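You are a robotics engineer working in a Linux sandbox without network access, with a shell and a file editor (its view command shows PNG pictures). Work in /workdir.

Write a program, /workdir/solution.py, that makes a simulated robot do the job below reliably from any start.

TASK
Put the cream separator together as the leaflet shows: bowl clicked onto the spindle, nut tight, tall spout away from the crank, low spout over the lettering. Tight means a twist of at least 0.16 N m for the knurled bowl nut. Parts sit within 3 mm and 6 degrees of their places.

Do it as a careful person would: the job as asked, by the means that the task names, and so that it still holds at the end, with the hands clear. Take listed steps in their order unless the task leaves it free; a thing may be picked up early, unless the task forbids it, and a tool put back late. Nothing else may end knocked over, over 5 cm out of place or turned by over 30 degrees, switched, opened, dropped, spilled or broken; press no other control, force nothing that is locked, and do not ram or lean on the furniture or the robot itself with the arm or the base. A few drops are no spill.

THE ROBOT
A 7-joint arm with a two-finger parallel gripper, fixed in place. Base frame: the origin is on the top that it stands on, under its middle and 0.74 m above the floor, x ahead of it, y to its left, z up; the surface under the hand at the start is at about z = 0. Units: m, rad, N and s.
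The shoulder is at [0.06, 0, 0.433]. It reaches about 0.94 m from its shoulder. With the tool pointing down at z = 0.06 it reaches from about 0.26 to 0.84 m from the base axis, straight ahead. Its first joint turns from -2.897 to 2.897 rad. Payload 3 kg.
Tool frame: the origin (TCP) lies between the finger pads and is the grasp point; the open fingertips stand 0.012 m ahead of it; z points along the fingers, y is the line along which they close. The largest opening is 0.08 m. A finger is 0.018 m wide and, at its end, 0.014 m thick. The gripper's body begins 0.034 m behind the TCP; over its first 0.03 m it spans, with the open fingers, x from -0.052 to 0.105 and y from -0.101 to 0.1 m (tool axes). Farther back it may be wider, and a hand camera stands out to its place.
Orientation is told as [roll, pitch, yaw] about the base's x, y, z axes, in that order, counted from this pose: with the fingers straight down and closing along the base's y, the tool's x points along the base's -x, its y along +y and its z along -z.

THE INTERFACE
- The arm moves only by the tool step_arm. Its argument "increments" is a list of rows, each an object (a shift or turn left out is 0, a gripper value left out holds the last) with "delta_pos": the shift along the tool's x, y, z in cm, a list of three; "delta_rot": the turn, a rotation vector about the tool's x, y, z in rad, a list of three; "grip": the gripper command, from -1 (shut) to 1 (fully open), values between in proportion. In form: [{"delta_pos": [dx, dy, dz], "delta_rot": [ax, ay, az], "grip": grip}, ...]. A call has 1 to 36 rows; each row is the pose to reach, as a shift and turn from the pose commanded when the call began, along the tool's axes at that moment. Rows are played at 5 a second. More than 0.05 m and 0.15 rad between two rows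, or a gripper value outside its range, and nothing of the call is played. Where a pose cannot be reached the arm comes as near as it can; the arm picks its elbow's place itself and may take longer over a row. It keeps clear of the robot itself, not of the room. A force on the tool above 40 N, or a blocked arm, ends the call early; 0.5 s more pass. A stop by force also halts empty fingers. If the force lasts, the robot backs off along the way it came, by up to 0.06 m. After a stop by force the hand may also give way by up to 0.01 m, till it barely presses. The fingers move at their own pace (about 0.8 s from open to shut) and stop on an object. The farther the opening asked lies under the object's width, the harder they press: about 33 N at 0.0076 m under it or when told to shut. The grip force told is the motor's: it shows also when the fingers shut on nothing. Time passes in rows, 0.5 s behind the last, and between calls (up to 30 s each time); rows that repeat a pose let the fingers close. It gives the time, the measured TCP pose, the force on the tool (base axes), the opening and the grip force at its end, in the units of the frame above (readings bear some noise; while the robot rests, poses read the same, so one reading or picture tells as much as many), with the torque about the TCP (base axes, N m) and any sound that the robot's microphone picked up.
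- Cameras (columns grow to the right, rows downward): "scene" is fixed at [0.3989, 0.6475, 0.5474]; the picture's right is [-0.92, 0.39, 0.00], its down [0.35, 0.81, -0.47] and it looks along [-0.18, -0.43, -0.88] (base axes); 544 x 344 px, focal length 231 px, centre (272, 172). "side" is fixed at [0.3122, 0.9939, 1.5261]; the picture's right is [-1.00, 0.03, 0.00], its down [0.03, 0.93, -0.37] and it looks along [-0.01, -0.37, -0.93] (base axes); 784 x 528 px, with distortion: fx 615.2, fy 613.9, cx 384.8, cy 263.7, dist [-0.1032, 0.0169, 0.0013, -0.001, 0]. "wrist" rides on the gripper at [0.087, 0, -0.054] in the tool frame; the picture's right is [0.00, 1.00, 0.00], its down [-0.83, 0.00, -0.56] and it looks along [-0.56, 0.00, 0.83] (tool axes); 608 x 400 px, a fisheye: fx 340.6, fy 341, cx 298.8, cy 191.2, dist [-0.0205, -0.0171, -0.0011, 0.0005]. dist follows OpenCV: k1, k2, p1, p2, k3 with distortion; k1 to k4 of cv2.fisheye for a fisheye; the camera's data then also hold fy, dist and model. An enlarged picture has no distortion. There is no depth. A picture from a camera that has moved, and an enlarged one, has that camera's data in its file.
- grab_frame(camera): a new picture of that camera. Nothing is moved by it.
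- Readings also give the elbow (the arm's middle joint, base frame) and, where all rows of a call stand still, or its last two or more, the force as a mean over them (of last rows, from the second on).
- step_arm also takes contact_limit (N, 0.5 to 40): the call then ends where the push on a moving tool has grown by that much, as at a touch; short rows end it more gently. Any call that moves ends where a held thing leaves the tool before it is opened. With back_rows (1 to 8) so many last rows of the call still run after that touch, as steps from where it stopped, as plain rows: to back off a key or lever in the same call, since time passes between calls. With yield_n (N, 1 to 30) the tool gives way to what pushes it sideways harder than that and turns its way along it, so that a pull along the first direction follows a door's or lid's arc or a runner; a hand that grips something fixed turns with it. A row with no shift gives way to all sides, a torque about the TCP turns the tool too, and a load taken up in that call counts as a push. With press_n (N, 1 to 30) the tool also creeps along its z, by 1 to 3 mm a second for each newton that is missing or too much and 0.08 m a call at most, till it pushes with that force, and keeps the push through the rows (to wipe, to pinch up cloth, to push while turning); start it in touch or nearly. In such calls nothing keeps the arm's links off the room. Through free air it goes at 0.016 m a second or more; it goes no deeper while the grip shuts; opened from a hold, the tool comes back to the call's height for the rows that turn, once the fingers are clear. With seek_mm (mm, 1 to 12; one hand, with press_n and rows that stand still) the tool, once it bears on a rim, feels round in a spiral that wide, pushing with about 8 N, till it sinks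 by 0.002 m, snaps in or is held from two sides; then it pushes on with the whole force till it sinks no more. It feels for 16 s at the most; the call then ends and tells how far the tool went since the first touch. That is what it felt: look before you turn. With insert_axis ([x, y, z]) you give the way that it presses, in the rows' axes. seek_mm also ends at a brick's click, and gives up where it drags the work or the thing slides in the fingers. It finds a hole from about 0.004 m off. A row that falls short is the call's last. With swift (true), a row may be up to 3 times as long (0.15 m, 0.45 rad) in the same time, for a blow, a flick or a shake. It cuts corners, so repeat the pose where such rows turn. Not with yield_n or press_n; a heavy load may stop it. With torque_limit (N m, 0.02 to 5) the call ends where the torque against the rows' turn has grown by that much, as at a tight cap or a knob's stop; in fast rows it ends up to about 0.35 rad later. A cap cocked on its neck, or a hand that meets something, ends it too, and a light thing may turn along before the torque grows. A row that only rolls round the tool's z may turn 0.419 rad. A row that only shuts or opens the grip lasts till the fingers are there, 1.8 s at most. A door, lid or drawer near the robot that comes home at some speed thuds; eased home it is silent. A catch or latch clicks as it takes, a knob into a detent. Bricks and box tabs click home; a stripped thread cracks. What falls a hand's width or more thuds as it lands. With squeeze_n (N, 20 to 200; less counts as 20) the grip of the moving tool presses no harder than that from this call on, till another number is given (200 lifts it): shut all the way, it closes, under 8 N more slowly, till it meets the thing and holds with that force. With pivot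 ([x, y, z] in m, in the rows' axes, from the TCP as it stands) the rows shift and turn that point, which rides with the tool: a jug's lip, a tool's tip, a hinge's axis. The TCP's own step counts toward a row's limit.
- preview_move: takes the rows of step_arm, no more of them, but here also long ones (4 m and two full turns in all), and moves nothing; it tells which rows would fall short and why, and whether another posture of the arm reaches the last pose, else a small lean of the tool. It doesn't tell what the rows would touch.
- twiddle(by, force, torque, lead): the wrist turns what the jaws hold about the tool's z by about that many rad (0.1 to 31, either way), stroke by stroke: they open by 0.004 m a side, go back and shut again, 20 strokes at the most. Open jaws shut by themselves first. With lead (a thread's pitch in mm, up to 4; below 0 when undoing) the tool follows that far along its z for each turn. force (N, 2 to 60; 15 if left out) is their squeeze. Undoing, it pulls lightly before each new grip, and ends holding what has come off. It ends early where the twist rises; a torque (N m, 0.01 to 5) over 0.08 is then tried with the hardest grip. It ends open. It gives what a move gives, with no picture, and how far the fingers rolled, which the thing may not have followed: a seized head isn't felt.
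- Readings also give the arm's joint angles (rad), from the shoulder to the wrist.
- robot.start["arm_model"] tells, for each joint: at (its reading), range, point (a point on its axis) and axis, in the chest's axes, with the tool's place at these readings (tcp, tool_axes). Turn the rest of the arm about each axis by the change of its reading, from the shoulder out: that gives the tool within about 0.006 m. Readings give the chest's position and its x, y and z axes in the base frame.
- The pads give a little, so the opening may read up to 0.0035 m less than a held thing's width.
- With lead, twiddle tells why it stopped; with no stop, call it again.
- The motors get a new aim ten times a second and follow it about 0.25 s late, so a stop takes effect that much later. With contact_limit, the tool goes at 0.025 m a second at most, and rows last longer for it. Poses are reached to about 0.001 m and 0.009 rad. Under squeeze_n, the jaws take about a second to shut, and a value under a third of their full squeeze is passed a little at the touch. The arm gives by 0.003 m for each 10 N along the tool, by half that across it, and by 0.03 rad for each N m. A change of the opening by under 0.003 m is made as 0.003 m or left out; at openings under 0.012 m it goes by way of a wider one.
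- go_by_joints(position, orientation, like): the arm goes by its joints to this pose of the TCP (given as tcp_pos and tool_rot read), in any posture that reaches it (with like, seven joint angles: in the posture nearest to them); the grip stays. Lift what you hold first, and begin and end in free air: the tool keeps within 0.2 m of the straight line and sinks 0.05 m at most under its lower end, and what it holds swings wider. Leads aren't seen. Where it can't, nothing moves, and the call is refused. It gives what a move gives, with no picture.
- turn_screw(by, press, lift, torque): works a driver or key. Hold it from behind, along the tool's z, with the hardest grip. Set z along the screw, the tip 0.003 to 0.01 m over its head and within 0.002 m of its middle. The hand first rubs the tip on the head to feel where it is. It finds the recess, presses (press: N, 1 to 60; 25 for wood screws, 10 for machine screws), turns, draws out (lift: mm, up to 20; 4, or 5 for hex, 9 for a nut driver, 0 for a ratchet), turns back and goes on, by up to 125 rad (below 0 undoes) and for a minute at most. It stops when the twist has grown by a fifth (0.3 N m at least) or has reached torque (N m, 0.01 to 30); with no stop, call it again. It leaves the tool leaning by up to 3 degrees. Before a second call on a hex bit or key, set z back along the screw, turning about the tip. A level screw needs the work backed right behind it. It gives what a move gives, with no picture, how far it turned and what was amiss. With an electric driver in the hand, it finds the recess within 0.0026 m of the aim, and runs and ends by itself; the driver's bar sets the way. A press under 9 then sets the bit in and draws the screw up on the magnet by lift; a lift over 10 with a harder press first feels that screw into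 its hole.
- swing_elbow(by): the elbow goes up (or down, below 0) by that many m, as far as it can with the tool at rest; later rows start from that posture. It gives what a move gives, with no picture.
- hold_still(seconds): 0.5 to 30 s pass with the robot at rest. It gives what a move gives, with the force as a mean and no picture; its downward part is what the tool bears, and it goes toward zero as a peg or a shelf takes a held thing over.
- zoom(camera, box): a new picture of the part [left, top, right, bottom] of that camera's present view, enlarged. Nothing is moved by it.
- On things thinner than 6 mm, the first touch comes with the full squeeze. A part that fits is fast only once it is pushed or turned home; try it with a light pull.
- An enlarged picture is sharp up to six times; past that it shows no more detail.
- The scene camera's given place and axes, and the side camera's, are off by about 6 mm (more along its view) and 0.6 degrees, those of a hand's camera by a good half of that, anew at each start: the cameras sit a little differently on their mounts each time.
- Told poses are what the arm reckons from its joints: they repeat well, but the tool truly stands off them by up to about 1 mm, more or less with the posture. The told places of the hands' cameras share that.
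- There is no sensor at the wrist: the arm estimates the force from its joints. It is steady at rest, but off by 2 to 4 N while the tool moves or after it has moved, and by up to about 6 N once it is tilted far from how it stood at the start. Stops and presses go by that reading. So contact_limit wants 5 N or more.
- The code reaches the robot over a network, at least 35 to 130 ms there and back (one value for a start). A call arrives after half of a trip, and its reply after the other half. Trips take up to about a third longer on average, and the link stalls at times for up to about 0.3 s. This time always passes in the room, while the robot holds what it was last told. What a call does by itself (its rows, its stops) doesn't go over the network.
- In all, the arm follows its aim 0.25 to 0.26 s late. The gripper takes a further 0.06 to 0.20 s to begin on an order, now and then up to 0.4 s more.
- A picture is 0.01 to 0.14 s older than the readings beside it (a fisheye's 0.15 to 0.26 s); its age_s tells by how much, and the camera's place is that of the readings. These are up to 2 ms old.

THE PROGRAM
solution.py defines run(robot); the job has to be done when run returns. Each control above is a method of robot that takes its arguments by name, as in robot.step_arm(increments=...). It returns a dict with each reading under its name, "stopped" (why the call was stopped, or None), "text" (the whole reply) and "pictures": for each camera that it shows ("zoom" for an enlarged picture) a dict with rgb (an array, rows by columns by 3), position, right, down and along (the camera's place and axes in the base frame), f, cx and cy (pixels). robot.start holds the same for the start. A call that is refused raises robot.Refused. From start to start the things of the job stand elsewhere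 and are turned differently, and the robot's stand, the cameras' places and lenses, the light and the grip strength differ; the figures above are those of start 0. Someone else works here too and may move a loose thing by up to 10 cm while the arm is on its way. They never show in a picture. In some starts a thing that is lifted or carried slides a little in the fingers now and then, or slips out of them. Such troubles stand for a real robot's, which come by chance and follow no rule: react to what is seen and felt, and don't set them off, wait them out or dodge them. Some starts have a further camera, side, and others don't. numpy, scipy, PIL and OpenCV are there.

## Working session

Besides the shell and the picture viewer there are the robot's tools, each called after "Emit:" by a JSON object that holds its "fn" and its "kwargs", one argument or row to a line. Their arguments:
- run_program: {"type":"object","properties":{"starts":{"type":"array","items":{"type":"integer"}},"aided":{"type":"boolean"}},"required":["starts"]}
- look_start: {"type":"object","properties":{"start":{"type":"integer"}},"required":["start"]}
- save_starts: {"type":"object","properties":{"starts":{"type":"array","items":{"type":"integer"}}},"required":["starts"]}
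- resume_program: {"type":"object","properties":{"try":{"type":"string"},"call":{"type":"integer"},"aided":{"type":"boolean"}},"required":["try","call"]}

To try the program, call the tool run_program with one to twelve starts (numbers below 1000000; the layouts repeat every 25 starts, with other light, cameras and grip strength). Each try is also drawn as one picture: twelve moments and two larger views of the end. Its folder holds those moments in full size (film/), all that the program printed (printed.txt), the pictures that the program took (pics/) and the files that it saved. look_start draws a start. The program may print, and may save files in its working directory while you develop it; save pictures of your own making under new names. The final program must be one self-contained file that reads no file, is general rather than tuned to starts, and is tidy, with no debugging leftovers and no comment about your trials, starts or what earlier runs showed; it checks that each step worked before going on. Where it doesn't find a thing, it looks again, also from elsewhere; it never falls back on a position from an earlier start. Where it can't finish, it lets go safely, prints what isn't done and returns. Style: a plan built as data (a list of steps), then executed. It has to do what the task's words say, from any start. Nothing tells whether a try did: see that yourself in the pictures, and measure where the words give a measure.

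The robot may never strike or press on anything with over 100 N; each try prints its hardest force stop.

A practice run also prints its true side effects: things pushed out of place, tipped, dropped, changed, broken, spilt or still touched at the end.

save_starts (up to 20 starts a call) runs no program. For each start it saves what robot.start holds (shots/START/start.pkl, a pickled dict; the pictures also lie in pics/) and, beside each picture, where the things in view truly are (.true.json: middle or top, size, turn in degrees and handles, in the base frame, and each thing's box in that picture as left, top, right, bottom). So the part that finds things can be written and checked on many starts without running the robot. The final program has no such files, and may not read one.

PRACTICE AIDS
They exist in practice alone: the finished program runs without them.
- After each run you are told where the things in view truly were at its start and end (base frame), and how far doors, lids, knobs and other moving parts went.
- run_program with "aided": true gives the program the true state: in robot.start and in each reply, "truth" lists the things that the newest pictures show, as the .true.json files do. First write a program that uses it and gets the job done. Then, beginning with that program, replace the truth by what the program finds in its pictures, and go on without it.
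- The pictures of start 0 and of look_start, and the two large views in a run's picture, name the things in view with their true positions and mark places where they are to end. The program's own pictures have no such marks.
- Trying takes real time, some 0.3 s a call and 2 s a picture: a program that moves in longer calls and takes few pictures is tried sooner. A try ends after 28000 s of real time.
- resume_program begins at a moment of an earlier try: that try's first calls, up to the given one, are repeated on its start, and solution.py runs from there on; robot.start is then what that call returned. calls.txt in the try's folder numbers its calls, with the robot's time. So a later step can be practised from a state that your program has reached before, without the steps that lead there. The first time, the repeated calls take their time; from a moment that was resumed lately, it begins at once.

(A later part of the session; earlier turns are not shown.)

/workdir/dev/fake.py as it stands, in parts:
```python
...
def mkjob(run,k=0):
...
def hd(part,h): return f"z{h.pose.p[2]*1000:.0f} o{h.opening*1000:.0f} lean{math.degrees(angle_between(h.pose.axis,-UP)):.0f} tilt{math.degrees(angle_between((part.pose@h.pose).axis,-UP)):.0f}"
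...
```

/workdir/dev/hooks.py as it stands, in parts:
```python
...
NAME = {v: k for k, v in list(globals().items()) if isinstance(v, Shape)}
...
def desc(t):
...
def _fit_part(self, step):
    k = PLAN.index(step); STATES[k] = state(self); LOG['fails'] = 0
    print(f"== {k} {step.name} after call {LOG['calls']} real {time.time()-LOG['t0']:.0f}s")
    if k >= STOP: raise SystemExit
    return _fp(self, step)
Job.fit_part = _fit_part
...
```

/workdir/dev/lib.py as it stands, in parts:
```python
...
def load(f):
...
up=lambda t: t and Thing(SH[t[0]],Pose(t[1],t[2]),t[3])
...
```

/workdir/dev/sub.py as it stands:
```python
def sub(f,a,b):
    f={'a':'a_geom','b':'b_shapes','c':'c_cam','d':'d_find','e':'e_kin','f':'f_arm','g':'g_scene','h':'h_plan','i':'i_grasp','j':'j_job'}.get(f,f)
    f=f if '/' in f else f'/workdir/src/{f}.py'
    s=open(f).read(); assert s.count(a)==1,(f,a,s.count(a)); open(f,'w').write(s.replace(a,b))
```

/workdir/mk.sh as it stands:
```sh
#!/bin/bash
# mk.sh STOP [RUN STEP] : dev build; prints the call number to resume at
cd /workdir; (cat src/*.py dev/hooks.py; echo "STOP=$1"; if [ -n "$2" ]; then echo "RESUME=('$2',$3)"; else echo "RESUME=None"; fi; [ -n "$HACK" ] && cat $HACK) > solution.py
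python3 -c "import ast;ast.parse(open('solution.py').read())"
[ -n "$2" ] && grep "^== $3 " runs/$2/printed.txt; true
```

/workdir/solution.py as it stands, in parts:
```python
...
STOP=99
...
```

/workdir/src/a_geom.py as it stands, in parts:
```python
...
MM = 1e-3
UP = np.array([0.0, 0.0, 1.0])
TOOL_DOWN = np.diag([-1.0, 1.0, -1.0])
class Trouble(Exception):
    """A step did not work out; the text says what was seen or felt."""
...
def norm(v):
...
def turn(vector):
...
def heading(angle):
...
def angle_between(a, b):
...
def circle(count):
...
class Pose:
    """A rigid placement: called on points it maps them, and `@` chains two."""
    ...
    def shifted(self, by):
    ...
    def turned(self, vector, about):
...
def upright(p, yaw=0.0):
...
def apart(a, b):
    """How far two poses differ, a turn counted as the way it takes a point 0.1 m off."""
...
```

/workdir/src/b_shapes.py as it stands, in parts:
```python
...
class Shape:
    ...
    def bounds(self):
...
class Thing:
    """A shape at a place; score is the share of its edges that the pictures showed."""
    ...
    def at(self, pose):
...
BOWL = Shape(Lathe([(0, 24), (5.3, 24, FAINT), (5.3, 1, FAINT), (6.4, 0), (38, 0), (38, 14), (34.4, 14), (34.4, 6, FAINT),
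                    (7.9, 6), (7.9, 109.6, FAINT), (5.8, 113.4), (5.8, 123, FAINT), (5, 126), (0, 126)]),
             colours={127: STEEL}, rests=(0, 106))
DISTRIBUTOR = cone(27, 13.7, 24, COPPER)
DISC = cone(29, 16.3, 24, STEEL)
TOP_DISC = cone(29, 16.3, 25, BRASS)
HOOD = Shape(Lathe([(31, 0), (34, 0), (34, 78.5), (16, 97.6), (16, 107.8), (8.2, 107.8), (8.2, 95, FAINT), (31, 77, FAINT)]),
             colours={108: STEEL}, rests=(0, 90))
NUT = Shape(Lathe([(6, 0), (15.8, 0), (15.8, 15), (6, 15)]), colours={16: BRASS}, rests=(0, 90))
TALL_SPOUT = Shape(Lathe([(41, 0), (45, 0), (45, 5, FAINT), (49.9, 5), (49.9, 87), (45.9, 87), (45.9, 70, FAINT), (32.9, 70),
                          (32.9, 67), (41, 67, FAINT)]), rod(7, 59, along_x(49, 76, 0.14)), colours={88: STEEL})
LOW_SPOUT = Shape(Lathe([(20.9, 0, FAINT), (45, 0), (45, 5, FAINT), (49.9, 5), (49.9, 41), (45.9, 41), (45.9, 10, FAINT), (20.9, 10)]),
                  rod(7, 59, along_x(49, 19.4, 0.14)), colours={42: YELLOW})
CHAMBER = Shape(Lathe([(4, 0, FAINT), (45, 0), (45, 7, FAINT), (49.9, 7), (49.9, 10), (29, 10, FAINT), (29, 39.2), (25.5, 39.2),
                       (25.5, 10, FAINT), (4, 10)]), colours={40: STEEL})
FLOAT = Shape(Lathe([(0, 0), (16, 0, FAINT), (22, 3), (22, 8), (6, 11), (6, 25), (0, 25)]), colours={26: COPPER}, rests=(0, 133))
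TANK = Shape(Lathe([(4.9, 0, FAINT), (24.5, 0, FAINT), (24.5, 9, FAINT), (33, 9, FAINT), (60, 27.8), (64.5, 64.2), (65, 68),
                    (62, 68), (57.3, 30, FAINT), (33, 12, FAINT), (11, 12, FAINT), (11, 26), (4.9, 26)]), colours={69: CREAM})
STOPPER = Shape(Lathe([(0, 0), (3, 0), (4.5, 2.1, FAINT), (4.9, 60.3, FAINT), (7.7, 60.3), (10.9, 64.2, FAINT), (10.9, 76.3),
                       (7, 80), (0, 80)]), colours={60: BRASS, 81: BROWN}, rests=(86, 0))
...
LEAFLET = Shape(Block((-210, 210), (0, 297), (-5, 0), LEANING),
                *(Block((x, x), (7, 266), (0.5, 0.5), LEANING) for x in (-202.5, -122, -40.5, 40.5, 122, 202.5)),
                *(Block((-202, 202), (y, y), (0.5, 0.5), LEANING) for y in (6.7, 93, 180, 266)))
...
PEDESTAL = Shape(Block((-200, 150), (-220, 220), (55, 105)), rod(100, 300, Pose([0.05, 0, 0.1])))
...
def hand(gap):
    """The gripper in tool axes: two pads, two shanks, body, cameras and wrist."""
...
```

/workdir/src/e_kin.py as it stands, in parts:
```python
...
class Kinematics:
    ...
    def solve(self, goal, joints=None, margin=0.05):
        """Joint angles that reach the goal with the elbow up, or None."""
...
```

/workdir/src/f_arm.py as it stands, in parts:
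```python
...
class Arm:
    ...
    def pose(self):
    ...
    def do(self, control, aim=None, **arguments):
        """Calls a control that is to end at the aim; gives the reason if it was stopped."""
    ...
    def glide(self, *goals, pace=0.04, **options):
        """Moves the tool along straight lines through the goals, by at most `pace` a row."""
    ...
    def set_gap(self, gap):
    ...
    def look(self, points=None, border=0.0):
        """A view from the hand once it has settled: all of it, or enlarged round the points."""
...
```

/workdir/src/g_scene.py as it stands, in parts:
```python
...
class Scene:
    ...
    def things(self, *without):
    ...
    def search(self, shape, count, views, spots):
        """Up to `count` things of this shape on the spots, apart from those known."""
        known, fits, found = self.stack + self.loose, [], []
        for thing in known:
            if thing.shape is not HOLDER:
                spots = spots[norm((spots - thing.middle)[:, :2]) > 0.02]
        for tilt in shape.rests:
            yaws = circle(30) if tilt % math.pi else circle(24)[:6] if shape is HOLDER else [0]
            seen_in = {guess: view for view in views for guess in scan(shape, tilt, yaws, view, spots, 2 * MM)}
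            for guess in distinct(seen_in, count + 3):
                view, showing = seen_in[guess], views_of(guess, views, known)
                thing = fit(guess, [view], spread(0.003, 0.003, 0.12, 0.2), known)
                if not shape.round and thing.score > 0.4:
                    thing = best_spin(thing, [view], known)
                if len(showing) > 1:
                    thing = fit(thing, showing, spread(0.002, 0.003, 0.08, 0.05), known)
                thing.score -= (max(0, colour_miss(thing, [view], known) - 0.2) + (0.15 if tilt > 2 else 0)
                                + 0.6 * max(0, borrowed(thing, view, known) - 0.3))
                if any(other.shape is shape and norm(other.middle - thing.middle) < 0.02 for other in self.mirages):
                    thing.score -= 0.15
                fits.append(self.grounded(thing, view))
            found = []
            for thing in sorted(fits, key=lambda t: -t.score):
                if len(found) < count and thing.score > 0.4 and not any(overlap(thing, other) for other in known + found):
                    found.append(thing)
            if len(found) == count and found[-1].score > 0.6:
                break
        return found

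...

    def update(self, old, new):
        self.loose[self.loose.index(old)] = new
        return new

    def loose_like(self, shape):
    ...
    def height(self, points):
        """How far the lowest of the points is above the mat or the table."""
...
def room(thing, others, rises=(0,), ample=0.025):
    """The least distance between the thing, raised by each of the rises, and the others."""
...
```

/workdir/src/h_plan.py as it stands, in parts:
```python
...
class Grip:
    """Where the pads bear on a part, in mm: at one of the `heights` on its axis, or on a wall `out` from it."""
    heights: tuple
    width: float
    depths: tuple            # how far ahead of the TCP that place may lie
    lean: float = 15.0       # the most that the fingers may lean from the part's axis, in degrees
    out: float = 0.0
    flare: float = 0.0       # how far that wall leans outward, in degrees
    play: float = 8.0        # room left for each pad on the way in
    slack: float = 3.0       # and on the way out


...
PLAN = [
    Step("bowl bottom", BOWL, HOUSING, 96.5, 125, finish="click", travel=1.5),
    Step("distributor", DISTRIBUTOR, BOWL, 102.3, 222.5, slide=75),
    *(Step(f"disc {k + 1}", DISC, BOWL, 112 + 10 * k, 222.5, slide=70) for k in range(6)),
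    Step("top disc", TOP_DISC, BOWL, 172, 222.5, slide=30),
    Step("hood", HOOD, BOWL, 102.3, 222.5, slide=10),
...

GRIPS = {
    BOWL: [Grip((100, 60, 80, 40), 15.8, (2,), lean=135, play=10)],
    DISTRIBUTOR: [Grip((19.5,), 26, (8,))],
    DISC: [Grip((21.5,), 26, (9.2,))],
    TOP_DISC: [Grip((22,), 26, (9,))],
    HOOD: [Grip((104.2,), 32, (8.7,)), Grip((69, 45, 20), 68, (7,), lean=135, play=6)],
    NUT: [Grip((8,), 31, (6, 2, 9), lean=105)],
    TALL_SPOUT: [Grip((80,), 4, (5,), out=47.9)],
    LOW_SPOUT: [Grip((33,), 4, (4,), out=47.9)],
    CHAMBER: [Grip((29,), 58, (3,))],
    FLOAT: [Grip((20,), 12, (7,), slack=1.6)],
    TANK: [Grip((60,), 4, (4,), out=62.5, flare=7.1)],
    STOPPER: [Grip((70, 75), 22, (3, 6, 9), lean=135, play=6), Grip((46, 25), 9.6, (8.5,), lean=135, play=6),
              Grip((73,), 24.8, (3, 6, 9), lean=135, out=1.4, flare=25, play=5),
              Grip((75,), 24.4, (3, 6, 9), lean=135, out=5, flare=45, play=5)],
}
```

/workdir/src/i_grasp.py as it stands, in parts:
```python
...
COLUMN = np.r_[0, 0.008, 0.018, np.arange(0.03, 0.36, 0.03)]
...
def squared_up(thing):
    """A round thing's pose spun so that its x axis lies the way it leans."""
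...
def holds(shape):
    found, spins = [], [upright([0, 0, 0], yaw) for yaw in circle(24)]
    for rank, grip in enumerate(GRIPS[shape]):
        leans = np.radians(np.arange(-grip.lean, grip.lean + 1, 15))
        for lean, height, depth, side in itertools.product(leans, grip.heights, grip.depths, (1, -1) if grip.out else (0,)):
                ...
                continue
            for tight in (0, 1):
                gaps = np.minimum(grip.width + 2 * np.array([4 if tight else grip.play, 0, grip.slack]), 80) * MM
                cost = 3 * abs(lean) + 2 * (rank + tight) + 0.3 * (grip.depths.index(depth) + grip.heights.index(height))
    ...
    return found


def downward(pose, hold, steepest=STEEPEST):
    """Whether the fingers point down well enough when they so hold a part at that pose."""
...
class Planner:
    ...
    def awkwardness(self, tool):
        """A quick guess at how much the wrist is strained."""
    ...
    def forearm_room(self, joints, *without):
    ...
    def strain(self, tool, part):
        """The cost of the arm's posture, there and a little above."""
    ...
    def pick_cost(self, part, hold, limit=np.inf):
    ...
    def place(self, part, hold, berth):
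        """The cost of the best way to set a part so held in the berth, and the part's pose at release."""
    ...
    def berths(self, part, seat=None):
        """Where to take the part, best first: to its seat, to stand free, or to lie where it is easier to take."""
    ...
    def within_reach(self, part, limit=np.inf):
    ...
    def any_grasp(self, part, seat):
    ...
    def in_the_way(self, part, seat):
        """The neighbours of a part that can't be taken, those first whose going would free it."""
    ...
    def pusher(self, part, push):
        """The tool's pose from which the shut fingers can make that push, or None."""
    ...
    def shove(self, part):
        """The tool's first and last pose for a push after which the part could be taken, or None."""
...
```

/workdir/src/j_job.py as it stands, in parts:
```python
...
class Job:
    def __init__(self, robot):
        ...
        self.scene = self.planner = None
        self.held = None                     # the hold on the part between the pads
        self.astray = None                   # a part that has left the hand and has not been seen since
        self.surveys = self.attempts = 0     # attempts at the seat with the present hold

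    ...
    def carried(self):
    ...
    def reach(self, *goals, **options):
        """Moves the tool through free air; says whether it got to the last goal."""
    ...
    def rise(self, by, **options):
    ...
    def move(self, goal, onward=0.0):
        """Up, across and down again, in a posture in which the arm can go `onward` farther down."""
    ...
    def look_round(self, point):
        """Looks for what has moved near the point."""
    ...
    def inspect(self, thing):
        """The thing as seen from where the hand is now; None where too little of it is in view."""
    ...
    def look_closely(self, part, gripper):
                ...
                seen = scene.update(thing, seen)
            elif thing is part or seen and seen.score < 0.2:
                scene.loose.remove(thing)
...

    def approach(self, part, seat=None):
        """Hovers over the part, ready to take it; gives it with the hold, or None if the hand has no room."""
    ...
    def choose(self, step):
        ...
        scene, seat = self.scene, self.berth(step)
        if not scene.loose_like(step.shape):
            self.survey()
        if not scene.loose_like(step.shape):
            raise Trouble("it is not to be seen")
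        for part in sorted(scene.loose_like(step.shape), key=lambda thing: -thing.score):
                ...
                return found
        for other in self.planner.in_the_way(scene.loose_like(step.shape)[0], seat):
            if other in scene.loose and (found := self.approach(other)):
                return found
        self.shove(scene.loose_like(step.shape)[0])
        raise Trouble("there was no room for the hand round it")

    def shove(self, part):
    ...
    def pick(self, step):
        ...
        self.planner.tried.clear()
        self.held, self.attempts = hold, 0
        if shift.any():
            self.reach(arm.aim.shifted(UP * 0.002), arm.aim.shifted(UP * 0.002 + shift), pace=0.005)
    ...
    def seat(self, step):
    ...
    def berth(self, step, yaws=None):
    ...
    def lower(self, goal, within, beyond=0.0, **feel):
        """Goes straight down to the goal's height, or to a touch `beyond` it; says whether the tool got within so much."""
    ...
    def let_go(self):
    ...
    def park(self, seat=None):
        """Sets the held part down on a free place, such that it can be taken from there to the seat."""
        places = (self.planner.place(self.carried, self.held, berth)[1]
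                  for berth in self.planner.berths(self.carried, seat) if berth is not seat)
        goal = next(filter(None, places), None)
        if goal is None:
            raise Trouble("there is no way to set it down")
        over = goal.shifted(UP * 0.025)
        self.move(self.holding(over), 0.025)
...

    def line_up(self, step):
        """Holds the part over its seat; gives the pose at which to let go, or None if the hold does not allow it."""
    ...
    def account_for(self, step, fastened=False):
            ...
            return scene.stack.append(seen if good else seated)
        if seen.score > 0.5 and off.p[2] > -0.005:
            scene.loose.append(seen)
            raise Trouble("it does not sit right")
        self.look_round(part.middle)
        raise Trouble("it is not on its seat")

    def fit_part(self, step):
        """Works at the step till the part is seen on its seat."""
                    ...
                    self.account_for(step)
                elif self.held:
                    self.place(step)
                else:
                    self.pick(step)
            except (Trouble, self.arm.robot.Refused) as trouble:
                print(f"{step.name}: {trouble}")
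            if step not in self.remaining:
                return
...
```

View /workdir/tmp/top.png

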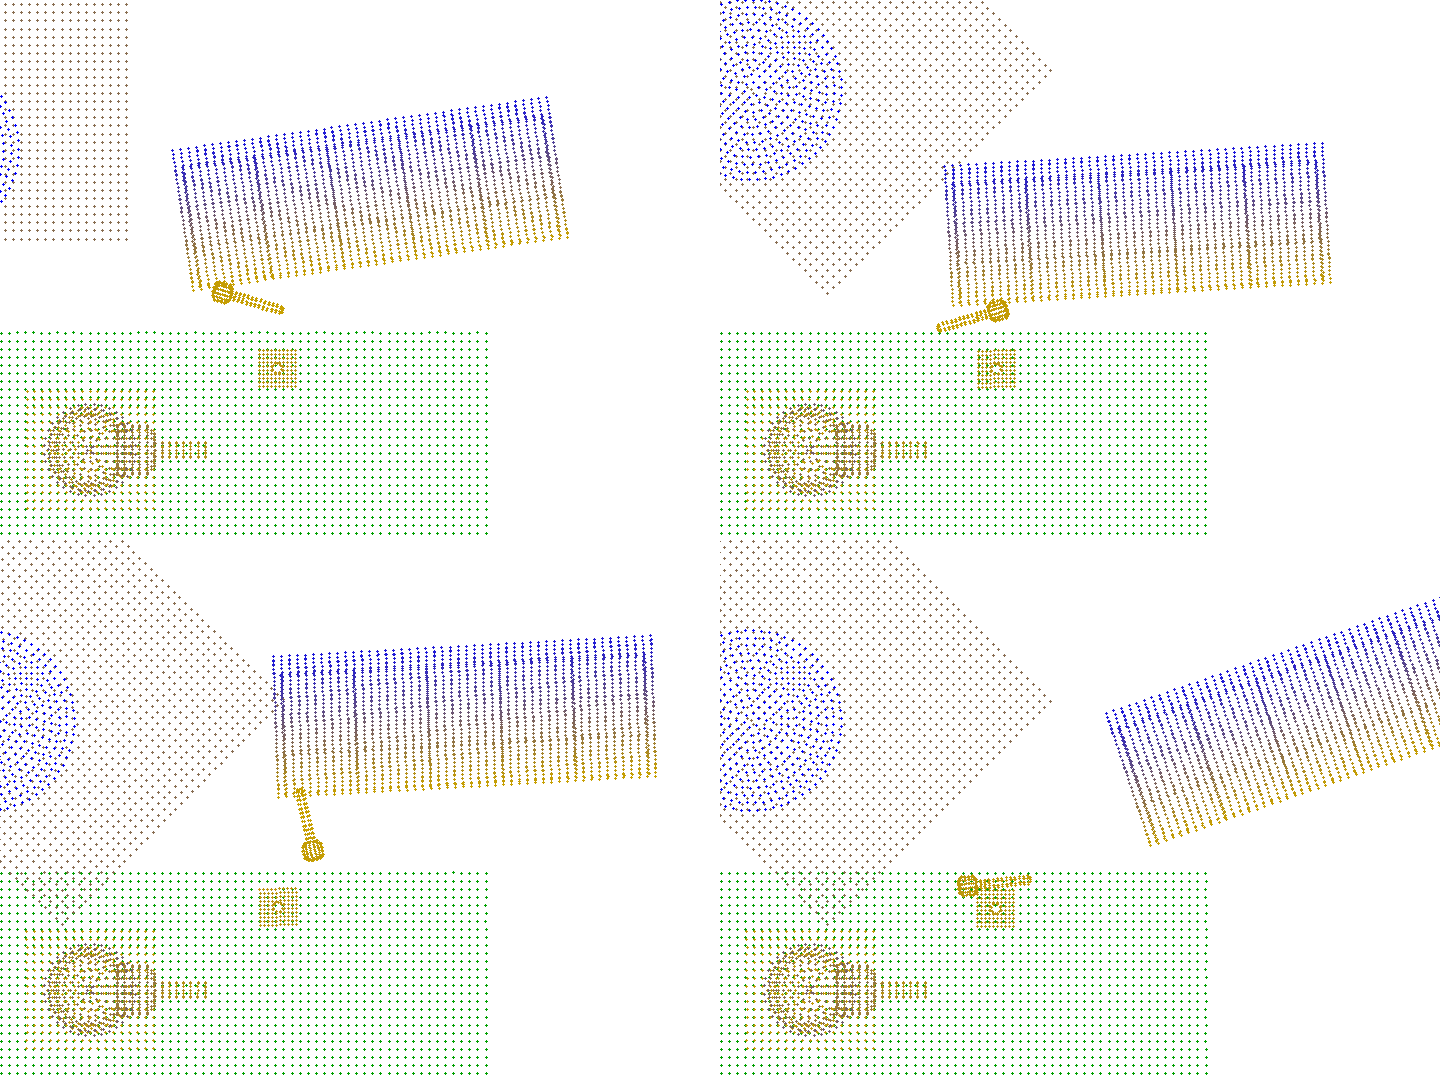

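```bash
cd /workdir && cat > tmp/s12h.py <<'EOF'
exec(open('/workdir/dev/fake.py').read().split("if __name__")[0])
def stopjob(s,n=-1):
    D=pickle.load(open('/workdir/tmp/stoppers.pkl','rb'))[s]; job=mkjob(f'021_start{s}'); sc=job.scene
    sc.fixtures[1]=Thing(LEAFLET,Pose(*D['leaf'])); sc.loose=[up(t) for t in D['loose']]
    for step in PLAN[:n]: sc.stack.append(Thing(step.shape,job.seat(step)))
    return job,sc,job.planner,sc.mat.pose,sc.loose[-1]
EOF
cat > tmp/s12.py <<'EOF'
exec(open('/workdir/tmp/s12h.py').read())
for s in map(int,sys.argv[1:]):
    job,sc,pl,F,part=stopjob(s); others=sc.things(part); print(s,room(part,others))
    for length in (0.05,0.075,0.1,0.13):
      for a in np.radians([170,175,180,185,190,195]):
        push=length*heading(F.yaw+a); stations=[part.shifted(push*k) for k in np.linspace(0.1,1,10)]
        r=min(room(at, others) for at in stations); h=min(sc.height(at.sketch) for at in stations)
        if min(r,h)<-0.007: continue
        st=pl.pusher(part,push); sc.loose.remove(part); c=min([pl.pick_cost(stations[-1],h) for h in holds(STOPPER)[::3] if downward(part.pose,h)]); sc.loose.append(part)
        print('  ',length,round(math.degrees(a)),f'{r*1000:.0f} {h*1000:.0f}',st is not None,f'{c:.1f}',flush=True)
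EOF
(python3 tmp/s12.py 6 > tmp/f1.txt &); python3 tmp/s12.py 7; sleep 20; cat tmp/f1.txt
```

```text
7 -0.002428861761944239
   0.05 180 -5 1 False 12.2
   0.05 185 -2 -2 False 9.2
   0.05 190 -2 -4 False 8.4
   0.05 195 -1 -4 False inf
   0.075 180 -6 1 False inf
   0.075 185 -3 -4 False inf
   0.075 190 -2 -4 False inf
   0.075 195 -2 -4 False inf
   0.1 180 -5 1 False inf
   0.1 185 -2 -4 False inf
   0.1 190 -1 -4 False inf
   0.1 195 -0 -4 False inf
   0.13 180 -6 1 False inf
   0.13 185 -2 -4 False inf
   0.13 190 -1 -4 False inf
   0.13 195 0 -4 False inf
6 -0.002768372675112693
   0.05 185 -6 1 False inf
   0.05 190 -4 1 False inf
   0.05 195 -4 1 False inf
   0.075 185 -6 1 False inf
   0.075 190 -4 1 False inf
   0.075 195 -2 1 False inf
   0.1 185 -6 1 False inf
   0.1 190 -4 1 False inf
   0.1 195 -3 -4 False inf
   0.13 180 -6 1 False inf
   0.13 185 -5 1 False inf
   0.13 190 -4 -1 False inf
   0.13 195 -3 -4 False inf
```

```bash
cd /workdir && cat > tmp/s13.py <<'EOF'
exec(open('/workdir/tmp/s12h.py').read())
s=int(sys.argv[1]); job,sc,pl,F,part0=stopjob(s); NAME[PEDESTAL]='ped'
for length in (0,0.05,0.075,0.1,0.13):
    part=part0.shifted(length*heading(F.yaw+math.radians(186))); sc.loose[-1]=part; res=[]
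    for h in holds(STOPPER):
        if not downward(part.pose,h) or h.opening>0.0305 and h.width<0.023 and h.width>0.02: continue
        tool=part.pose@h.pose; g=Thing(hand(h.opening),tool)
        hh=sc.height(g.sketch)
        if hh<MM: continue
        rs={NAME[o.shape]:room(g,[o],COLUMN) for o in sc.fixtures+sc.stack[-2:]+sc.loose[:1]}
        res.append((min(rs.values()),h,rs))
    res.sort(key=lambda r:-r[0]); print(length,len(res))
    for r,h,rs in res[:3]:
        j=job.kinematics.solve(part.pose@h.pose)
        print('   ',hd(part,h),f'w{h.width*1000:.0f}',{k:round(v*1000) for k,v in rs.items() if v<0.02},pl.strain(part.pose@h.pose,part),j,j is not None and pl.forearm_room(j,part),flush=True)
EOF
(python3 tmp/s13.py 6 > tmp/f1.txt &); python3 tmp/s13.py 7; sleep 20; cat tmp/f1.txt
```

```text
0 110
    z72 o34 lean111 tilt34 w24 {'leaflet': -4, 'milk tank': -1, 'holder': -2} 0.2422429530042069 [ 1.398  0.712  0.121  2.398  1.218  0.536 -0.021] 0.05
    z77 o34 lean79 tilt20 w24 {'leaflet': -4, 'holder': 17} inf [ 1.576  0.676  0.064  2.44   0.173  0.358 -2.035] 0.011764318265694218
    z77 o32 lean79 tilt20 w24 {'leaflet': -4, 'holder': 17} inf [ 1.576  0.676  0.064  2.44   0.173  0.358 -2.035] 0.011764318265694218
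0.05 92
    z75 o34 lean90 tilt16 w24 {'leaflet': 7, 'holder': 10} 1.3746851679324692 [ 1.413  0.664  0.168  2.558  0.767  0.156 -2.66 ] 0.04896687347288896
    z75 o32 lean90 tilt16 w24 {'leaflet': 6, 'holder': 10} 1.3746851679324692 [ 1.413  0.664  0.168  2.558  0.767  0.156 -2.66 ] 0.04896687347288896
    z75 o34 lean90 tilt16 w24 {'ped': 20, 'leaflet': 6, 'holder': 7} 1.6795359425228675 [ 1.409  0.675  0.172  2.553  0.772  0.149 -2.666] 0.046737203390652696
0.075 56
    z75 o34 lean90 tilt16 w24 {'ped': 5, 'leaflet': 7, 'milk tank': 18, 'holder': 8} 1.51437227371729 [ 1.349  0.66   0.176  2.591  0.772  0.134 -2.721] 0.05
    z75 o32 lean90 tilt16 w24 {'ped': 5, 'leaflet': 7, 'milk tank': 18, 'holder': 8} 1.51437227371729 [ 1.349  0.66   0.176  2.591  0.772  0.134 -2.721] 0.05
    z74 o32 lean101 tilt20 w24 {'ped': -4, 'leaflet': 7, 'milk tank': -4, 'holder': 18} 3.181511884552343 [ 1.305  0.688  0.204  2.512  1.499  0.209 -3.476] 0.04456599771845197
0.1 32
    z75 o35 lean76 tilt11 w25 {'ped': 1, 'leaflet': -17} inf [ 1.513  0.702 -0.141  2.435 -2.362  0.117 -1.54 ] 0.0034464174467627035
    z75 o33 lean76 tilt11 w25 {'ped': 1, 'leaflet': -17} inf [ 1.513  0.702 -0.141  2.435 -2.362  0.117 -1.54 ] 0.0034464174467627035
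    z75 o35 lean76 tilt11 w25 {'ped': -9, 'leaflet': -19} inf [ 1.519  0.703 -0.144  2.434 -2.372  0.116  1.615] 0.002488429445839477
0.13 32
    z77 o34 lean79 tilt6 w24 {'ped': 15, 'leaflet': -7, 'milk tank': 2} inf [ 1.665  0.761 -0.244  2.794 -0.155 -0.437 -3.341] -0.004827277735903274
    z77 o32 lean79 tilt6 w24 {'ped': 15, 'leaflet': -7, 'milk tank': 2} inf [ 1.665  0.761 -0.244  2.794 -0.155 -0.437 -3.341] -0.004827277735903274
    z77 o34 lean79 tilt20 w24 {'ped': -8, 'leaflet': -9, 'milk tank': 15} inf [ 1.265  0.646  0.053  2.572 -2.668  0.422 -0.957] -0.001263048560649918
0 288
    z77 o32 lean79 tilt20 w24 {'leaflet': -3, 'milk tank': 9, 'holder': 20} 9.32783348468827 [ 0.396  0.84   0.642  2.564  0.911 -0.157 -3.598] 0.03829445751017797
    z77 o32 lean79 tilt20 w24 {'leaflet': -3, 'milk tank': 14} 2.184285180635378 [ 0.941  0.686  0.217  2.448  1.629  0.204 -0.945] 0.03712348334847373
    z78 o34 lean69 tilt17 w24 {'leaflet': -3} inf None False
0.05 283
    z74 o35 lean76 tilt10 w25 {'ped': -3, 'leaflet': -2, 'milk tank': 13} inf [ 0.569  0.828  0.364  2.761  0.227 -0.496 -1.101] -0.02406590896049271
    z74 o33 lean76 tilt10 w25 {'ped': -3, 'leaflet': -2, 'milk tank': 13} inf [ 0.569  0.828  0.364  2.761  0.227 -0.496 -1.101] -0.02406590896049271
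    z74 o35 lean76 tilt10 w25 {'ped': -3, 'leaflet': 2, 'milk tank': 2} 12.95861616704255 [ 0.947  0.794 -0.084  2.742 -0.438 -0.517 -3.563] 0.025995734506733537
0.075 278
    z78 o34 lean69 tilt17 w24 {'ped': 11, 'leaflet': -1} inf None False
    z78 o32 lean69 tilt17 w24 {'ped': 11, 'leaflet': -1} inf None False
    z72 o34 lean111 tilt34 w24 {'ped': 19, 'leaflet': -2, 'milk tank': -4} 1.8549098513030813 [0.878 0.684 0.064 2.487 0.278 0.562 0.186] 0.03272092065442194
0.1 236
    z78 o34 lean69 tilt17 w24 {'ped': 13, 'leaflet': -1, 'milk tank': 13} inf None False
    z78 o32 lean69 tilt17 w24 {'ped': 13, 'leaflet': -1, 'milk tank': 13} inf None False
    z75 o30 lean90 tilt6 w22 {'ped': 0, 'leaflet': -4, 'milk tank': 3} inf [ 1.036  0.716 -0.057  2.8   -0.03  -0.272 -3.399] 0.000588965567677513
0.13 169
    z77 o34 lean79 tilt6 w24 {'ped': 16, 'leaflet': 9, 'milk tank': 9} inf None False
    z77 o32 lean79 tilt6 w24 {'ped': 16, 'leaflet': 9, 'milk tank': 9} inf None False
    z76 o34 lean79 tilt6 w24 {'ped': 16, 'leaflet': 8, 'milk tank': 9} inf None False
```

```bash
cd /workdir && cat > tmp/s14.py <<'EOF'
exec(open('/workdir/tmp/s12h.py').read())
s=int(sys.argv[1]); NAME[PEDESTAL]='ped'
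for n in (-1,0):
  job,sc,pl,F,part=stopjob(s,n); L=sc.fixtures[1]
  part=part.shifted(-L.pose.R[:,1]*0.002); sc.loose[-1]=part
  knob=part.pose([0,0,0.070]); others=sc.things(part); rng=np.random.default_rng(0)
  def ev(x,full=False):
    yaw,tx,ty,dx,dy,dz=x
    R=turn([tx,ty,0])@turn(UP*yaw)@TOOL_DOWN
    if abs(dx)>0.0055 or not 0.002<dz<0.009 or abs(R[:,1]@part.pose.axis)>0.77: return -1,None
    tool=Pose(knob-R@[dx,dy,dz],R); g=Thing(hand(0.036),tool)
    closed=Thing(hand(0.026),tool.shifted(R[:,1]*dy))
    r=dict(floor=sc.height(g.sketch)+0.002,part=room(g,[part],COLUMN[:4])+0.002,closed=room(closed,[part])+0.004)
    if min(r.values())<-0.004: return min(r.values())-0.01,r
    r.update({NAME[o.shape]:room(g,[o],COLUMN) for o in sc.fixtures+sc.stack[-2:]+sc.loose[:1]})
    v=min(r.values())
    if v>-0.01:
        j=job.kinematics.solve(tool); r['fore']=-0.02 if j is None else pl.forearm_room(j,part)-0.018
    return min(r.values()),r
  X=[np.r_[rng.uniform(-3.2,3.2),rng.normal(0,0.3,2),rng.uniform(-0.005,0.005),rng.uniform(-0.005,0.005),rng.uniform(0.004,0.009)] for _ in range(2500)]
  V=[ev(x)[0] for x in X]; print(s,n,np.sort(V)[::-1][:8]*1000)
  for i in np.argsort(V)[::-1][:4]:
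    x,v=X[i],V[i]
    for it in range(150):
        y=x+rng.normal(size=6)*[0.06,0.04,0.04,0.001,0.001,0.001]; w=ev(y)[0]
        if w>v: x,v=y,w
    R=turn([x[1],x[2],0])@turn(UP*x[0])@TOOL_DOWN
    print('  ',f'{v*1000:.1f}',f'flare {math.degrees(math.asin(abs(R[:,1]@part.pose.axis))):.0f} tilt {math.degrees(norm(x[1:3])):.0f}',np.round(x[3:]*1000,1),{k:round(a*1000) for k,a in ev(x)[1].items() if a<0.015},flush=True)
EOF
(python3 tmp/s14.py 6 > tmp/f1.txt &); python3 tmp/s14.py 7; sleep 25; cat tmp/f1.txt
```

```text
7 -1 [-2.123 -2.419 -3.514 -3.637 -4.507 -4.583 -4.601 -4.737]
   -1.8 flare 50 tilt 32 [-4.5 -4.3  8.9] {'floor': -2, 'part': 3, 'closed': -1, 'leaflet': -1, 'holder': 0}
   0.0 flare 50 tilt 22 [-2.1  4.9  8.7] {'floor': 0, 'part': 0, 'closed': 2, 'leaflet': 0, 'holder': 8}
   -1.2 flare 44 tilt 25 [-2.1  7.3  8.9] {'floor': 0, 'part': -1, 'closed': 3, 'leaflet': -1, 'holder': 6}
   -2.1 flare 36 tilt 25 [-1.3 -3.2  8.9] {'floor': -2, 'part': 3, 'closed': 5, 'leaflet': -2, 'holder': 5}
7 0 [-2.123 -2.419 -3.514 -3.637 -4.507 -4.583 -4.601 -4.737]
   -1.8 flare 50 tilt 32 [-4.5 -4.3  8.9] {'floor': -2, 'part': 3, 'closed': -1, 'leaflet': -1, 'holder': 0}
   0.0 flare 50 tilt 22 [-2.1  4.9  8.7] {'floor': 0, 'part': 0, 'closed': 2, 'leaflet': 0, 'holder': 8}
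   -1.2 flare 44 tilt 25 [-2.1  7.3  8.9] {'floor': 0, 'part': -1, 'closed': 3, 'leaflet': -1, 'holder': 6}
   -2.1 flare 36 tilt 25 [-1.3 -3.2  8.9] {'floor': -2, 'part': 3, 'closed': 5, 'leaflet': -2, 'holder': 5}
6 -1 [-2.467 -2.884 -3.366 -3.438 -3.741 -3.778 -3.804 -3.819]
   -1.6 flare 30 tilt 19 [ 4.  -1.8  9. ] {'floor': -1, 'part': 4, 'closed': 4, 'leaflet': -2}
   -1.2 flare 43 tilt 23 [-0.7  1.2  8.8] {'floor': -1, 'part': 5, 'closed': 4, 'leaflet': -1}
   -0.5 flare 48 tilt 32 [-1.1  4.2  8.9] {'floor': -1, 'part': 2, 'closed': 3, 'leaflet': -1, 'holder': 7}
   -0.4 flare 48 tilt 26 [ 2.8 -3.8  8.4] {'floor': 0, 'part': 3, 'closed': 2, 'leaflet': 0, 'holder': 11}
6 0 [-2.467 -2.884 -3.366 -3.438 -3.741 -3.778 -3.803 -3.804]
   -1.6 flare 30 tilt 19 [ 4.  -1.8  9. ] {'floor': -1, 'part': 4, 'closed': 4, 'leaflet': -2}
   -1.2 flare 43 tilt 23 [-0.7  1.2  8.8] {'floor': -1, 'part': 5, 'closed': 4, 'leaflet': -1}
   -0.5 flare 48 tilt 32 [-1.1  4.2  8.9] {'floor': -1, 'part': 2, 'closed': 3, 'leaflet': -1, 'holder': 7}
   -0.4 flare 48 tilt 26 [ 2.8 -3.8  8.4] {'floor': 0, 'part': 3, 'closed': 2, 'leaflet': 0, 'holder': 11}
```

```bash
cd /workdir && cat > tmp/s15.py <<'EOF'
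exec(open('/workdir/tmp/s12h.py').read())
s=int(sys.argv[1]); NAME[PEDESTAL]='ped'
job,sc,pl,F,part=stopjob(s,-1); L=sc.fixtures[1]
part=part.shifted(-L.pose.R[:,1]*0.002); sc.loose[-1]=part; part=squared_up(part); sc.loose[-1]=part
others=sc.things(part)
# family: (height, flare, out, depth, opening)
fam=[(70,90,0,17.6,28),(70,75,0,16,30),(70,65,9,8,31),(70,55,7,8,32),(70,45,5,8,33)]+[(h,f,0,8.5,18*math.tan(math.radians(f))+9.8/math.cos(math.radians(f))+7) for h in (15,30,42) for f in (15,30,45)]
for h,f,out,depth,op in fam:
    res=[]
    for side,spin,lean in itertools.product((1,-1),circle(48),np.radians([-120,-110,-100,-90,-80,-70,-60,60,70,80,90,100,110,120])):
        R0=turn([-side*math.radians(f),0,0])@turn([0,lean,0])@TOOL_DOWN
        R=turn(UP*spin)@R0
        if (part.pose.R@R)[2,2]>-0.7: continue
        for sg in ((1,-1) if out else (0,)):
            tool=part.pose@Pose((UP*h-depth*R[:,2]+sg*out*R[:,0])*MM,R); g=Thing(hand(op*MM),tool)
            r=dict(floor=sc.height(g.sketch)+MM)
            if r['floor']<0: continue
            r['part']=room(g,[part],COLUMN[:4])+0.003
            if r['part']<0.002: continue
            r.update({NAME[o.shape]:room(g,[o],COLUMN) for o in sc.fixtures+sc.stack[-2:]+sc.loose[:1]})
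            res.append((min(r.values()),tool,r))
    res.sort(key=lambda r:-r[0])
    for v,tool,r in res[:6]:
        st=pl.strain(tool,part)
        if st<np.inf: break
    print(s,(h,f,out,depth),len(res),res and (f'{v*1000:.1f} tilt {math.degrees(angle_between(tool.axis,-UP)):.0f} strain {st:.1f}',{k:round(a*1000) for k,a in r.items() if a<0.012}),flush=True)
EOF
(python3 tmp/s15.py 6 > tmp/f1.txt &); python3 tmp/s15.py 7; sleep 25; cat tmp/f1.txt
```

```text
7 (70, 90, 0, 17.6) 310 ('4.1 tilt 23 strain 0.2', {'floor': 6, 'part': 4, 'leaflet': 5})
7 (70, 75, 0, 16) 177 ('4.3 tilt 31 strain 0.1', {'floor': 5, 'part': 5, 'leaflet': 4})
7 (70, 65, 9, 8) 146 ('-1.7 tilt 36 strain 0.1', {'floor': 3, 'part': 5, 'leaflet': -1, 'holder': -2})
7 (70, 55, 7, 8) 111 ('-2.7 tilt 29 strain 0.1', {'floor': 0, 'part': 6, 'leaflet': -3, 'holder': 9})
7 (70, 45, 5, 8) 116 ('-3.0 tilt 16 strain 0.9', {'floor': 0, 'part': 3, 'leaflet': -3, 'holder': 7})
7 (15, 15, 0, 8.5) 0 []
7 (15, 30, 0, 8.5) 0 []
7 (15, 45, 0, 8.5) 0 []
7 (30, 15, 0, 8.5) 0 []
7 (30, 30, 0, 8.5) 0 []
7 (30, 45, 0, 8.5) 0 []
7 (42, 15, 0, 8.5) 2 ('-24.8 tilt 13 strain 5.3', {'floor': 0, 'part': 6, 'leaflet': -25, 'holder': 7})
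7 (42, 30, 0, 8.5) 0 []
7 (42, 45, 0, 8.5) 0 []
6 (70, 90, 0, 17.6) 310 ('1.8 tilt 33 strain 0.3', {'floor': 9, 'part': 4, 'leaflet': 2, 'milk tank': 6, 'holder': 3})
6 (70, 75, 0, 16) 176 ('2.2 tilt 31 strain 0.2', {'floor': 10, 'part': 2, 'leaflet': 2, 'milk tank': 11})
6 (70, 65, 9, 8) 191 ('-1.2 tilt 43 strain 2.0', {'floor': 7, 'part': 4, 'leaflet': -1, 'milk tank': 11})
6 (70, 55, 7, 8) 143 ('0.5 tilt 43 strain 1.6', {'floor': 4, 'part': 5, 'leaflet': 0, 'holder': 6})
6 (70, 45, 5, 8) 202 ('-0.3 tilt 16 strain 2.2', {'floor': 1, 'part': 3, 'leaflet': 0, 'holder': 6})
6 (15, 15, 0, 8.5) 16 ('-15.1 tilt 6 strain inf', {'floor': 1, 'part': 7, 'leaflet': -15, 'holder': 8})
6 (15, 30, 0, 8.5) 6 ('-11.7 tilt 6 strain inf', {'floor': 1, 'part': 6, 'leaflet': -12})
6 (15, 45, 0, 8.5) 6 ('-10.9 tilt 11 strain inf', {'floor': 1, 'part': 5, 'leaflet': -11})
6 (30, 15, 0, 8.5) 40 ('-11.7 tilt 26 strain 2.9', {'floor': 0, 'part': 7, 'leaflet': -12, 'holder': 7})
6 (30, 30, 0, 8.5) 32 ('0.0 tilt 19 strain 2.1', {'floor': 0, 'part': 6, 'leaflet': 0, 'holder': 9})
6 (30, 45, 0, 8.5) 20 ('1.1 tilt 20 strain 1.2', {'floor': 1, 'part': 5, 'leaflet': 6, 'holder': 5})
6 (42, 15, 0, 8.5) 58 ('-11.1 tilt 13 strain 6.4', {'floor': 0, 'part': 6, 'leaflet': -11})
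6 (42, 30, 0, 8.5) 55 ('-1.1 tilt 29 strain 0.1', {'floor': 0, 'part': 6, 'leaflet': 0, 'holder': -1})
6 (42, 45, 0, 8.5) 9 ('-0.1 tilt 20 strain 1.6', {'floor': 2, 'part': 2, 'leaflet': 0, 'holder': 10})
```

```bash
cd /workdir && cat > tmp/s16.py <<'EOF'
exec(open('/workdir/dev/fake.py').read().split("if __name__")[0])
# can every part be taken from the stack again?
for run in sys.argv[1:]:
    job=mkjob(run); sc,pl=job.scene,job.planner; sc.loose=[]; out=[]
    for step in PLAN:
        seat=job.seat(step)
        if step.name not in('disc 2','disc 3','disc 4','disc 5'):
          for nm,pose in (('ok',seat@upright([0,0,0],0.1)),('cocked',seat.turned([0.1,0,0],seat([0,-step.shape.bounds[1][1],0])))):
            part=squared_up(Thing(step.shape,pose)); sc.loose=[part]; h=pl.any_grasp(part,job.berth(step))
            out.append(f"{step.name}/{nm}: "+(f"{hd(part,h)} c{pl.pick_cost(part,h):.0f}" if h else 'NONE'))
        sc.loose=[]; sc.stack.append(Thing(step.shape,seat))
    print(run); print('\n'.join(' | '.join(out[i:i+2]) for i in range(0,len(out),2)))
EOF
python3 tmp/s16.py 022_start8
```

```text
022_start8
bowl bottom/ok: z102 o36 lean15 tilt15 c1 | bowl bottom/cocked: z102 o36 lean15 tilt10 c1
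distributor/ok: NONE | distributor/cocked: NONE
disc 1/ok: NONE | disc 1/cocked: NONE
disc 6/ok: z30 o42 lean15 tilt15 c6 | disc 6/cocked: z30 o42 lean15 tilt20 c9
top disc/ok: z31 o42 lean15 tilt15 c2 | top disc/cocked: z31 o42 lean15 tilt9 c3
hood/ok: z113 o48 lean15 tilt15 c0 | hood/cocked: z113 o48 lean15 tilt9 c2
nut/ok: z17 o47 lean0 tilt0 c3 | nut/cocked: z17 o47 lean0 tilt6 c5
tall spout/ok: NONE | tall spout/cocked: z85 o12 lean15 tilt10 c9
low spout/ok: z37 o12 lean0 tilt0 c1 | low spout/cocked: z37 o20 lean15 tilt10 c2
float chamber/ok: z32 o74 lean15 tilt15 c1 | float chamber/cocked: z32 o74 lean15 tilt9 c3
float/ok: NONE | float/cocked: NONE
tank/ok: z64 o20 lean7 tilt7 c0 | tank/cocked: z64 o20 lean7 tilt8 c0
stopper/ok: z73 o34 lean0 tilt0 c1 | stopper/cocked: z73 o34 lean15 tilt10 c0
```

```bash
cd /workdir && cp -r src tmp/src_v023a && cat > tmp/e1.py <<'EOF'
exec(open('/workdir/dev/sub.py').read())
sub('h','''    play: float = 8.0        # room left for each pad on the way in
    slack: float = 3.0       # and on the way out''','''    plays: tuple = (8, 4)    # room left for each pad on the way in
    slack: float = 3.0       # and on the way out''')
s=open('/workdir/src/h_plan.py').read(); i=s.index('GRIPS = {')
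open('/workdir/src/h_plan.py','w').write(s[:i]+'''GRIPS = {
    BOWL: [Grip((100, 60, 80, 40), 15.8, (2,), lean=135, plays=(10, 4))],
    DISTRIBUTOR: [Grip((19.5,), 26, (8,))],
    DISC: [Grip((21.5,), 26, (9.2,))],
    TOP_DISC: [Grip((22,), 26, (9,))],
    HOOD: [Grip((104.2,), 32, (8.7,)), Grip((69, 45, 20), 68, (7,), lean=135, plays=(6, 4))],
    NUT: [Grip((8,), 31, (6, 2, 9), lean=105)],
    TALL_SPOUT: [Grip((80,), 4, (5,), out=47.9, plays=(8, 4, 2.2))],
    LOW_SPOUT: [Grip((33,), 4, (4,), out=47.9)],
    CHAMBER: [Grip((29,), 58, (3,))],
    FLOAT: [Grip((20,), 12, (7, 10), plays=(8, 4, 1.6), slack=1.6)],
    TANK: [Grip((60,), 4, (4,), out=62.5, flare=7.1)],
    STOPPER: [Grip((70, 75), 22, (3, 6, 9), lean=135, plays=(6, 4)), Grip((46, 25), 9.6, (8.5,), lean=135, plays=(6, 4)),
              Grip((73,), 24.8, (3, 6, 9), lean=135, out=1.4, flare=25, plays=(4,)),
              Grip((75,), 24.4, (3, 6, 9), lean=135, out=5, flare=45, plays=(4,))],
}
''')
sub('i','''            for tight in (0, 1):
                gaps = np.minimum(grip.width + 2 * np.array([4 if tight else grip.play, 0, grip.slack]), 80) * MM''','''            for tight, play in enumerate(grip.plays):
                gaps = np.minimum(grip.width + 2 * np.array([play, 0, grip.slack]), 80) * MM''')
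sub('g','''                if any(other.shape is shape and norm(other.middle - thing.middle) < 0.02 for other in self.mirages):
                    thing.score -= 0.15
''','''                thing.score -= 0.15 * self.doubted(thing)
''')
sub('g','''    def update(self, old, new):''','''    def doubted(self, thing):
        return any(other.shape is thing.shape and norm(other.middle - thing.middle) < 0.02 for other in self.mirages)

    def on_stack(self, thing):
        return norm((thing.middle - self.mat.pose.p)[:2]) < 0.05

    def update(self, old, new):''')
sub('j','''            elif thing is part or seen and seen.score < 0.2:''','''            elif thing is part or seen and seen.score < 0.2 and not scene.doubted(thing):''')
sub('j','''        if not scene.loose_like(step.shape):
            raise Trouble("it is not to be seen")
''','''        if not scene.loose_like(step.shape):
            self.astray = Thing(step.shape, self.seat(step))
            raise Trouble("it is not to be seen on the table")
''')
sub('j','''        for other in self.planner.in_the_way(scene.loose_like(step.shape)[0], seat):
            if other in scene.loose and (found := self.approach(other)):
                return found
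        self.shove(scene.loose_like(step.shape)[0])
        raise Trouble("there was no room for the hand round it")
''','''        part = scene.loose_like(step.shape)[0]
        if not scene.on_stack(part):
            for other in self.planner.in_the_way(part, seat):
                if other in scene.loose and (found := self.approach(other)):
                    return found
            self.shove(scene.loose_like(step.shape)[0])
        raise Trouble("there was no room for the hand round it")
''')
sub('j','''        self.held, self.attempts = hold, 0
''','''        self.held, self.origin, self.attempts = hold, part.pose.shifted(shift), 0
''')
sub('j','''        self.held = None                     # the hold on the part between the pads
''','''        self.held = self.origin = None       # the hold on the part between the pads, and where that was taken
''')
sub('j','''        places = (self.planner.place(self.carried, self.held, berth)[1]
                  for berth in self.planner.berths(self.carried, seat) if berth is not seat)
        goal = next(filter(None, places), None)
        if goal is None:
            raise Trouble("there is no way to set it down")
''','''        places = (self.planner.place(self.carried, self.held, berth)[1]
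                  for berth in self.planner.berths(self.carried, seat) if berth is not seat)
        goal = next(filter(None, places), self.origin)
''')
sub('j','''        try:
            if self.held:
                self.park()
            self.rise(max(0.0, 0.5 - self.arm.pose.p[2]))
        except (Trouble, self.arm.robot.Refused) as trouble:
            print(f"On withdrawing: {trouble}")
''','''        for set_down in (self.park, self.park, self.set_down_here):
            try:
                if self.held:
                    set_down()
                return self.rise(max(0.0, 0.5 - self.arm.pose.p[2]))
            except (Trouble, self.arm.robot.Refused) as trouble:
                print(f"On withdrawing: {trouble}")
''')
sub('j','''    def line_up(self, step):''','''    def set_down_here(self):
        self.lower(self.arm.aim.shifted(-UP * self.scene.height(self.carried.cloud)), 0.002, contact_limit=6)
        self.let_go()

    def line_up(self, step):''')
sub('j','''        if seen.score > 0.5 and off.p[2] > -0.005:
            scene.loose.append(seen)
            raise Trouble("it does not sit right")
''','''        if seen.score > 0.5 and off.p[2] > -0.005:
            if not step.finish and norm(off.p) < 0.005 and off.tilt < 0.1 and not self.planner.within_reach(seen):
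                print(f"{step.name}: it may sit up to {norm(off.p) / MM:.0f} mm off, where the fingers cannot get at it")
                return scene.stack.append(seen)
            scene.loose.append(seen)
            raise Trouble("it does not sit right")
''')
EOF
python3 tmp/e1.py && python3 tmp/s16.py 022_start8 | grep -E "tall|float/"
python3 - <<'EOF'
exec(open('/workdir/dev/sub.py').read())
sub('/workdir/dev/hooks.py',"""    if k >= STOP: raise SystemExit
""","""    if k == 0 and 'after_survey' in globals(): after_survey(self)
    if k >= STOP: raise SystemExit
""")
EOF
cat > tmp/h_pinch.py <<'EOF'
def after_survey(job):
    sc, pl, arm = job.scene, job.planner, job.arm
    for flare, depth in ((90, 16.6), (75, 15.6), (90, 16.6), (75, 15.6)):
        part = sc.loose_like(STOPPER)[0]
        for rnd in range(2):
            part = sc.update(part, squared_up(part)); res = []
            for side, spin, lean in itertools.product((1, -1), circle(48), np.radians([-110, -100, -90, -80, -70, 70, 80, 90, 100, 110])):
                R = turn(UP*spin) @ turn([-side*math.radians(flare), 0, 0]) @ turn([0, lean, 0]) @ TOOL_DOWN
                if (part.pose.R @ R)[2, 2] > -0.75: continue
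                tool = part.pose @ Pose((UP*70 - depth*R[:, 2])*MM, R); g = Thing(hand(0.029), tool)
                if room(g, [part]) < -0.0012 or room(Thing(hand(0.029), tool.shifted(UP*0.002)), [part], COLUMN[:4]) < 0.0003: continue
                res.append((min(0.007, room(g, sc.things(part), COLUMN)) - 0.002*angle_between(tool.axis, -UP) - 0.001*pl.awkwardness(tool), tool))
            res.sort(key=lambda r: -r[0]); v, tool = next(r for r in res if pl.strain(r[1], part) < 5)
            print('PINCH', flare, f'{v*1000:.1f} tilt {math.degrees(angle_between(tool.axis,-UP)):.0f}', desc(part))
            if rnd == 0:
                arm.set_gap(0.029); job.move(tool.shifted(UP*0.055), 0.055); part = sc.update(part, job.inspect(part))
        if apart(arm.aim, tool.shifted(UP*0.055)) > 0.02: job.move(tool.shifted(UP*0.055), 0.055)
        job.reach(tool.shifted(UP*0.055), tool.shifted(UP*0.012), pace=0.012)
        print('low', job.lower(tool, 0.001, 0.002, contact_limit=5, pace=0.002)); arm.look(part.sketch, 0.02)
        arm.do('step_arm', arm.aim, increments=[{'grip': -1}], squeeze_n=20)
        job.glide(arm.aim.shifted(UP*0.015), pace=0.003); v = arm.look(part.sketch, 0.02)
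        print('RESULT', flare, arm.gap, arm.reading['finger_force'])
        job.glide(arm.aim.shifted(-UP*0.013), pace=0.003, contact_limit=5); arm.set_gap(0.029); job.rise(0.06)
        seen = job.inspect(part)
        if seen and seen.score > 0.5: sc.update(part, seen)
        else: sc.loose.remove(part); job.look_round(part.middle)
EOF
HACK=tmp/h_pinch.py ./mk.sh 0
```

```text
tall spout/ok: z85 o8 lean0 tilt0 c9 | tall spout/cocked: z85 o8 lean15 tilt10 c6
float/ok: z27 o15 lean0 tilt0 c11 | float/cocked: NONE
```

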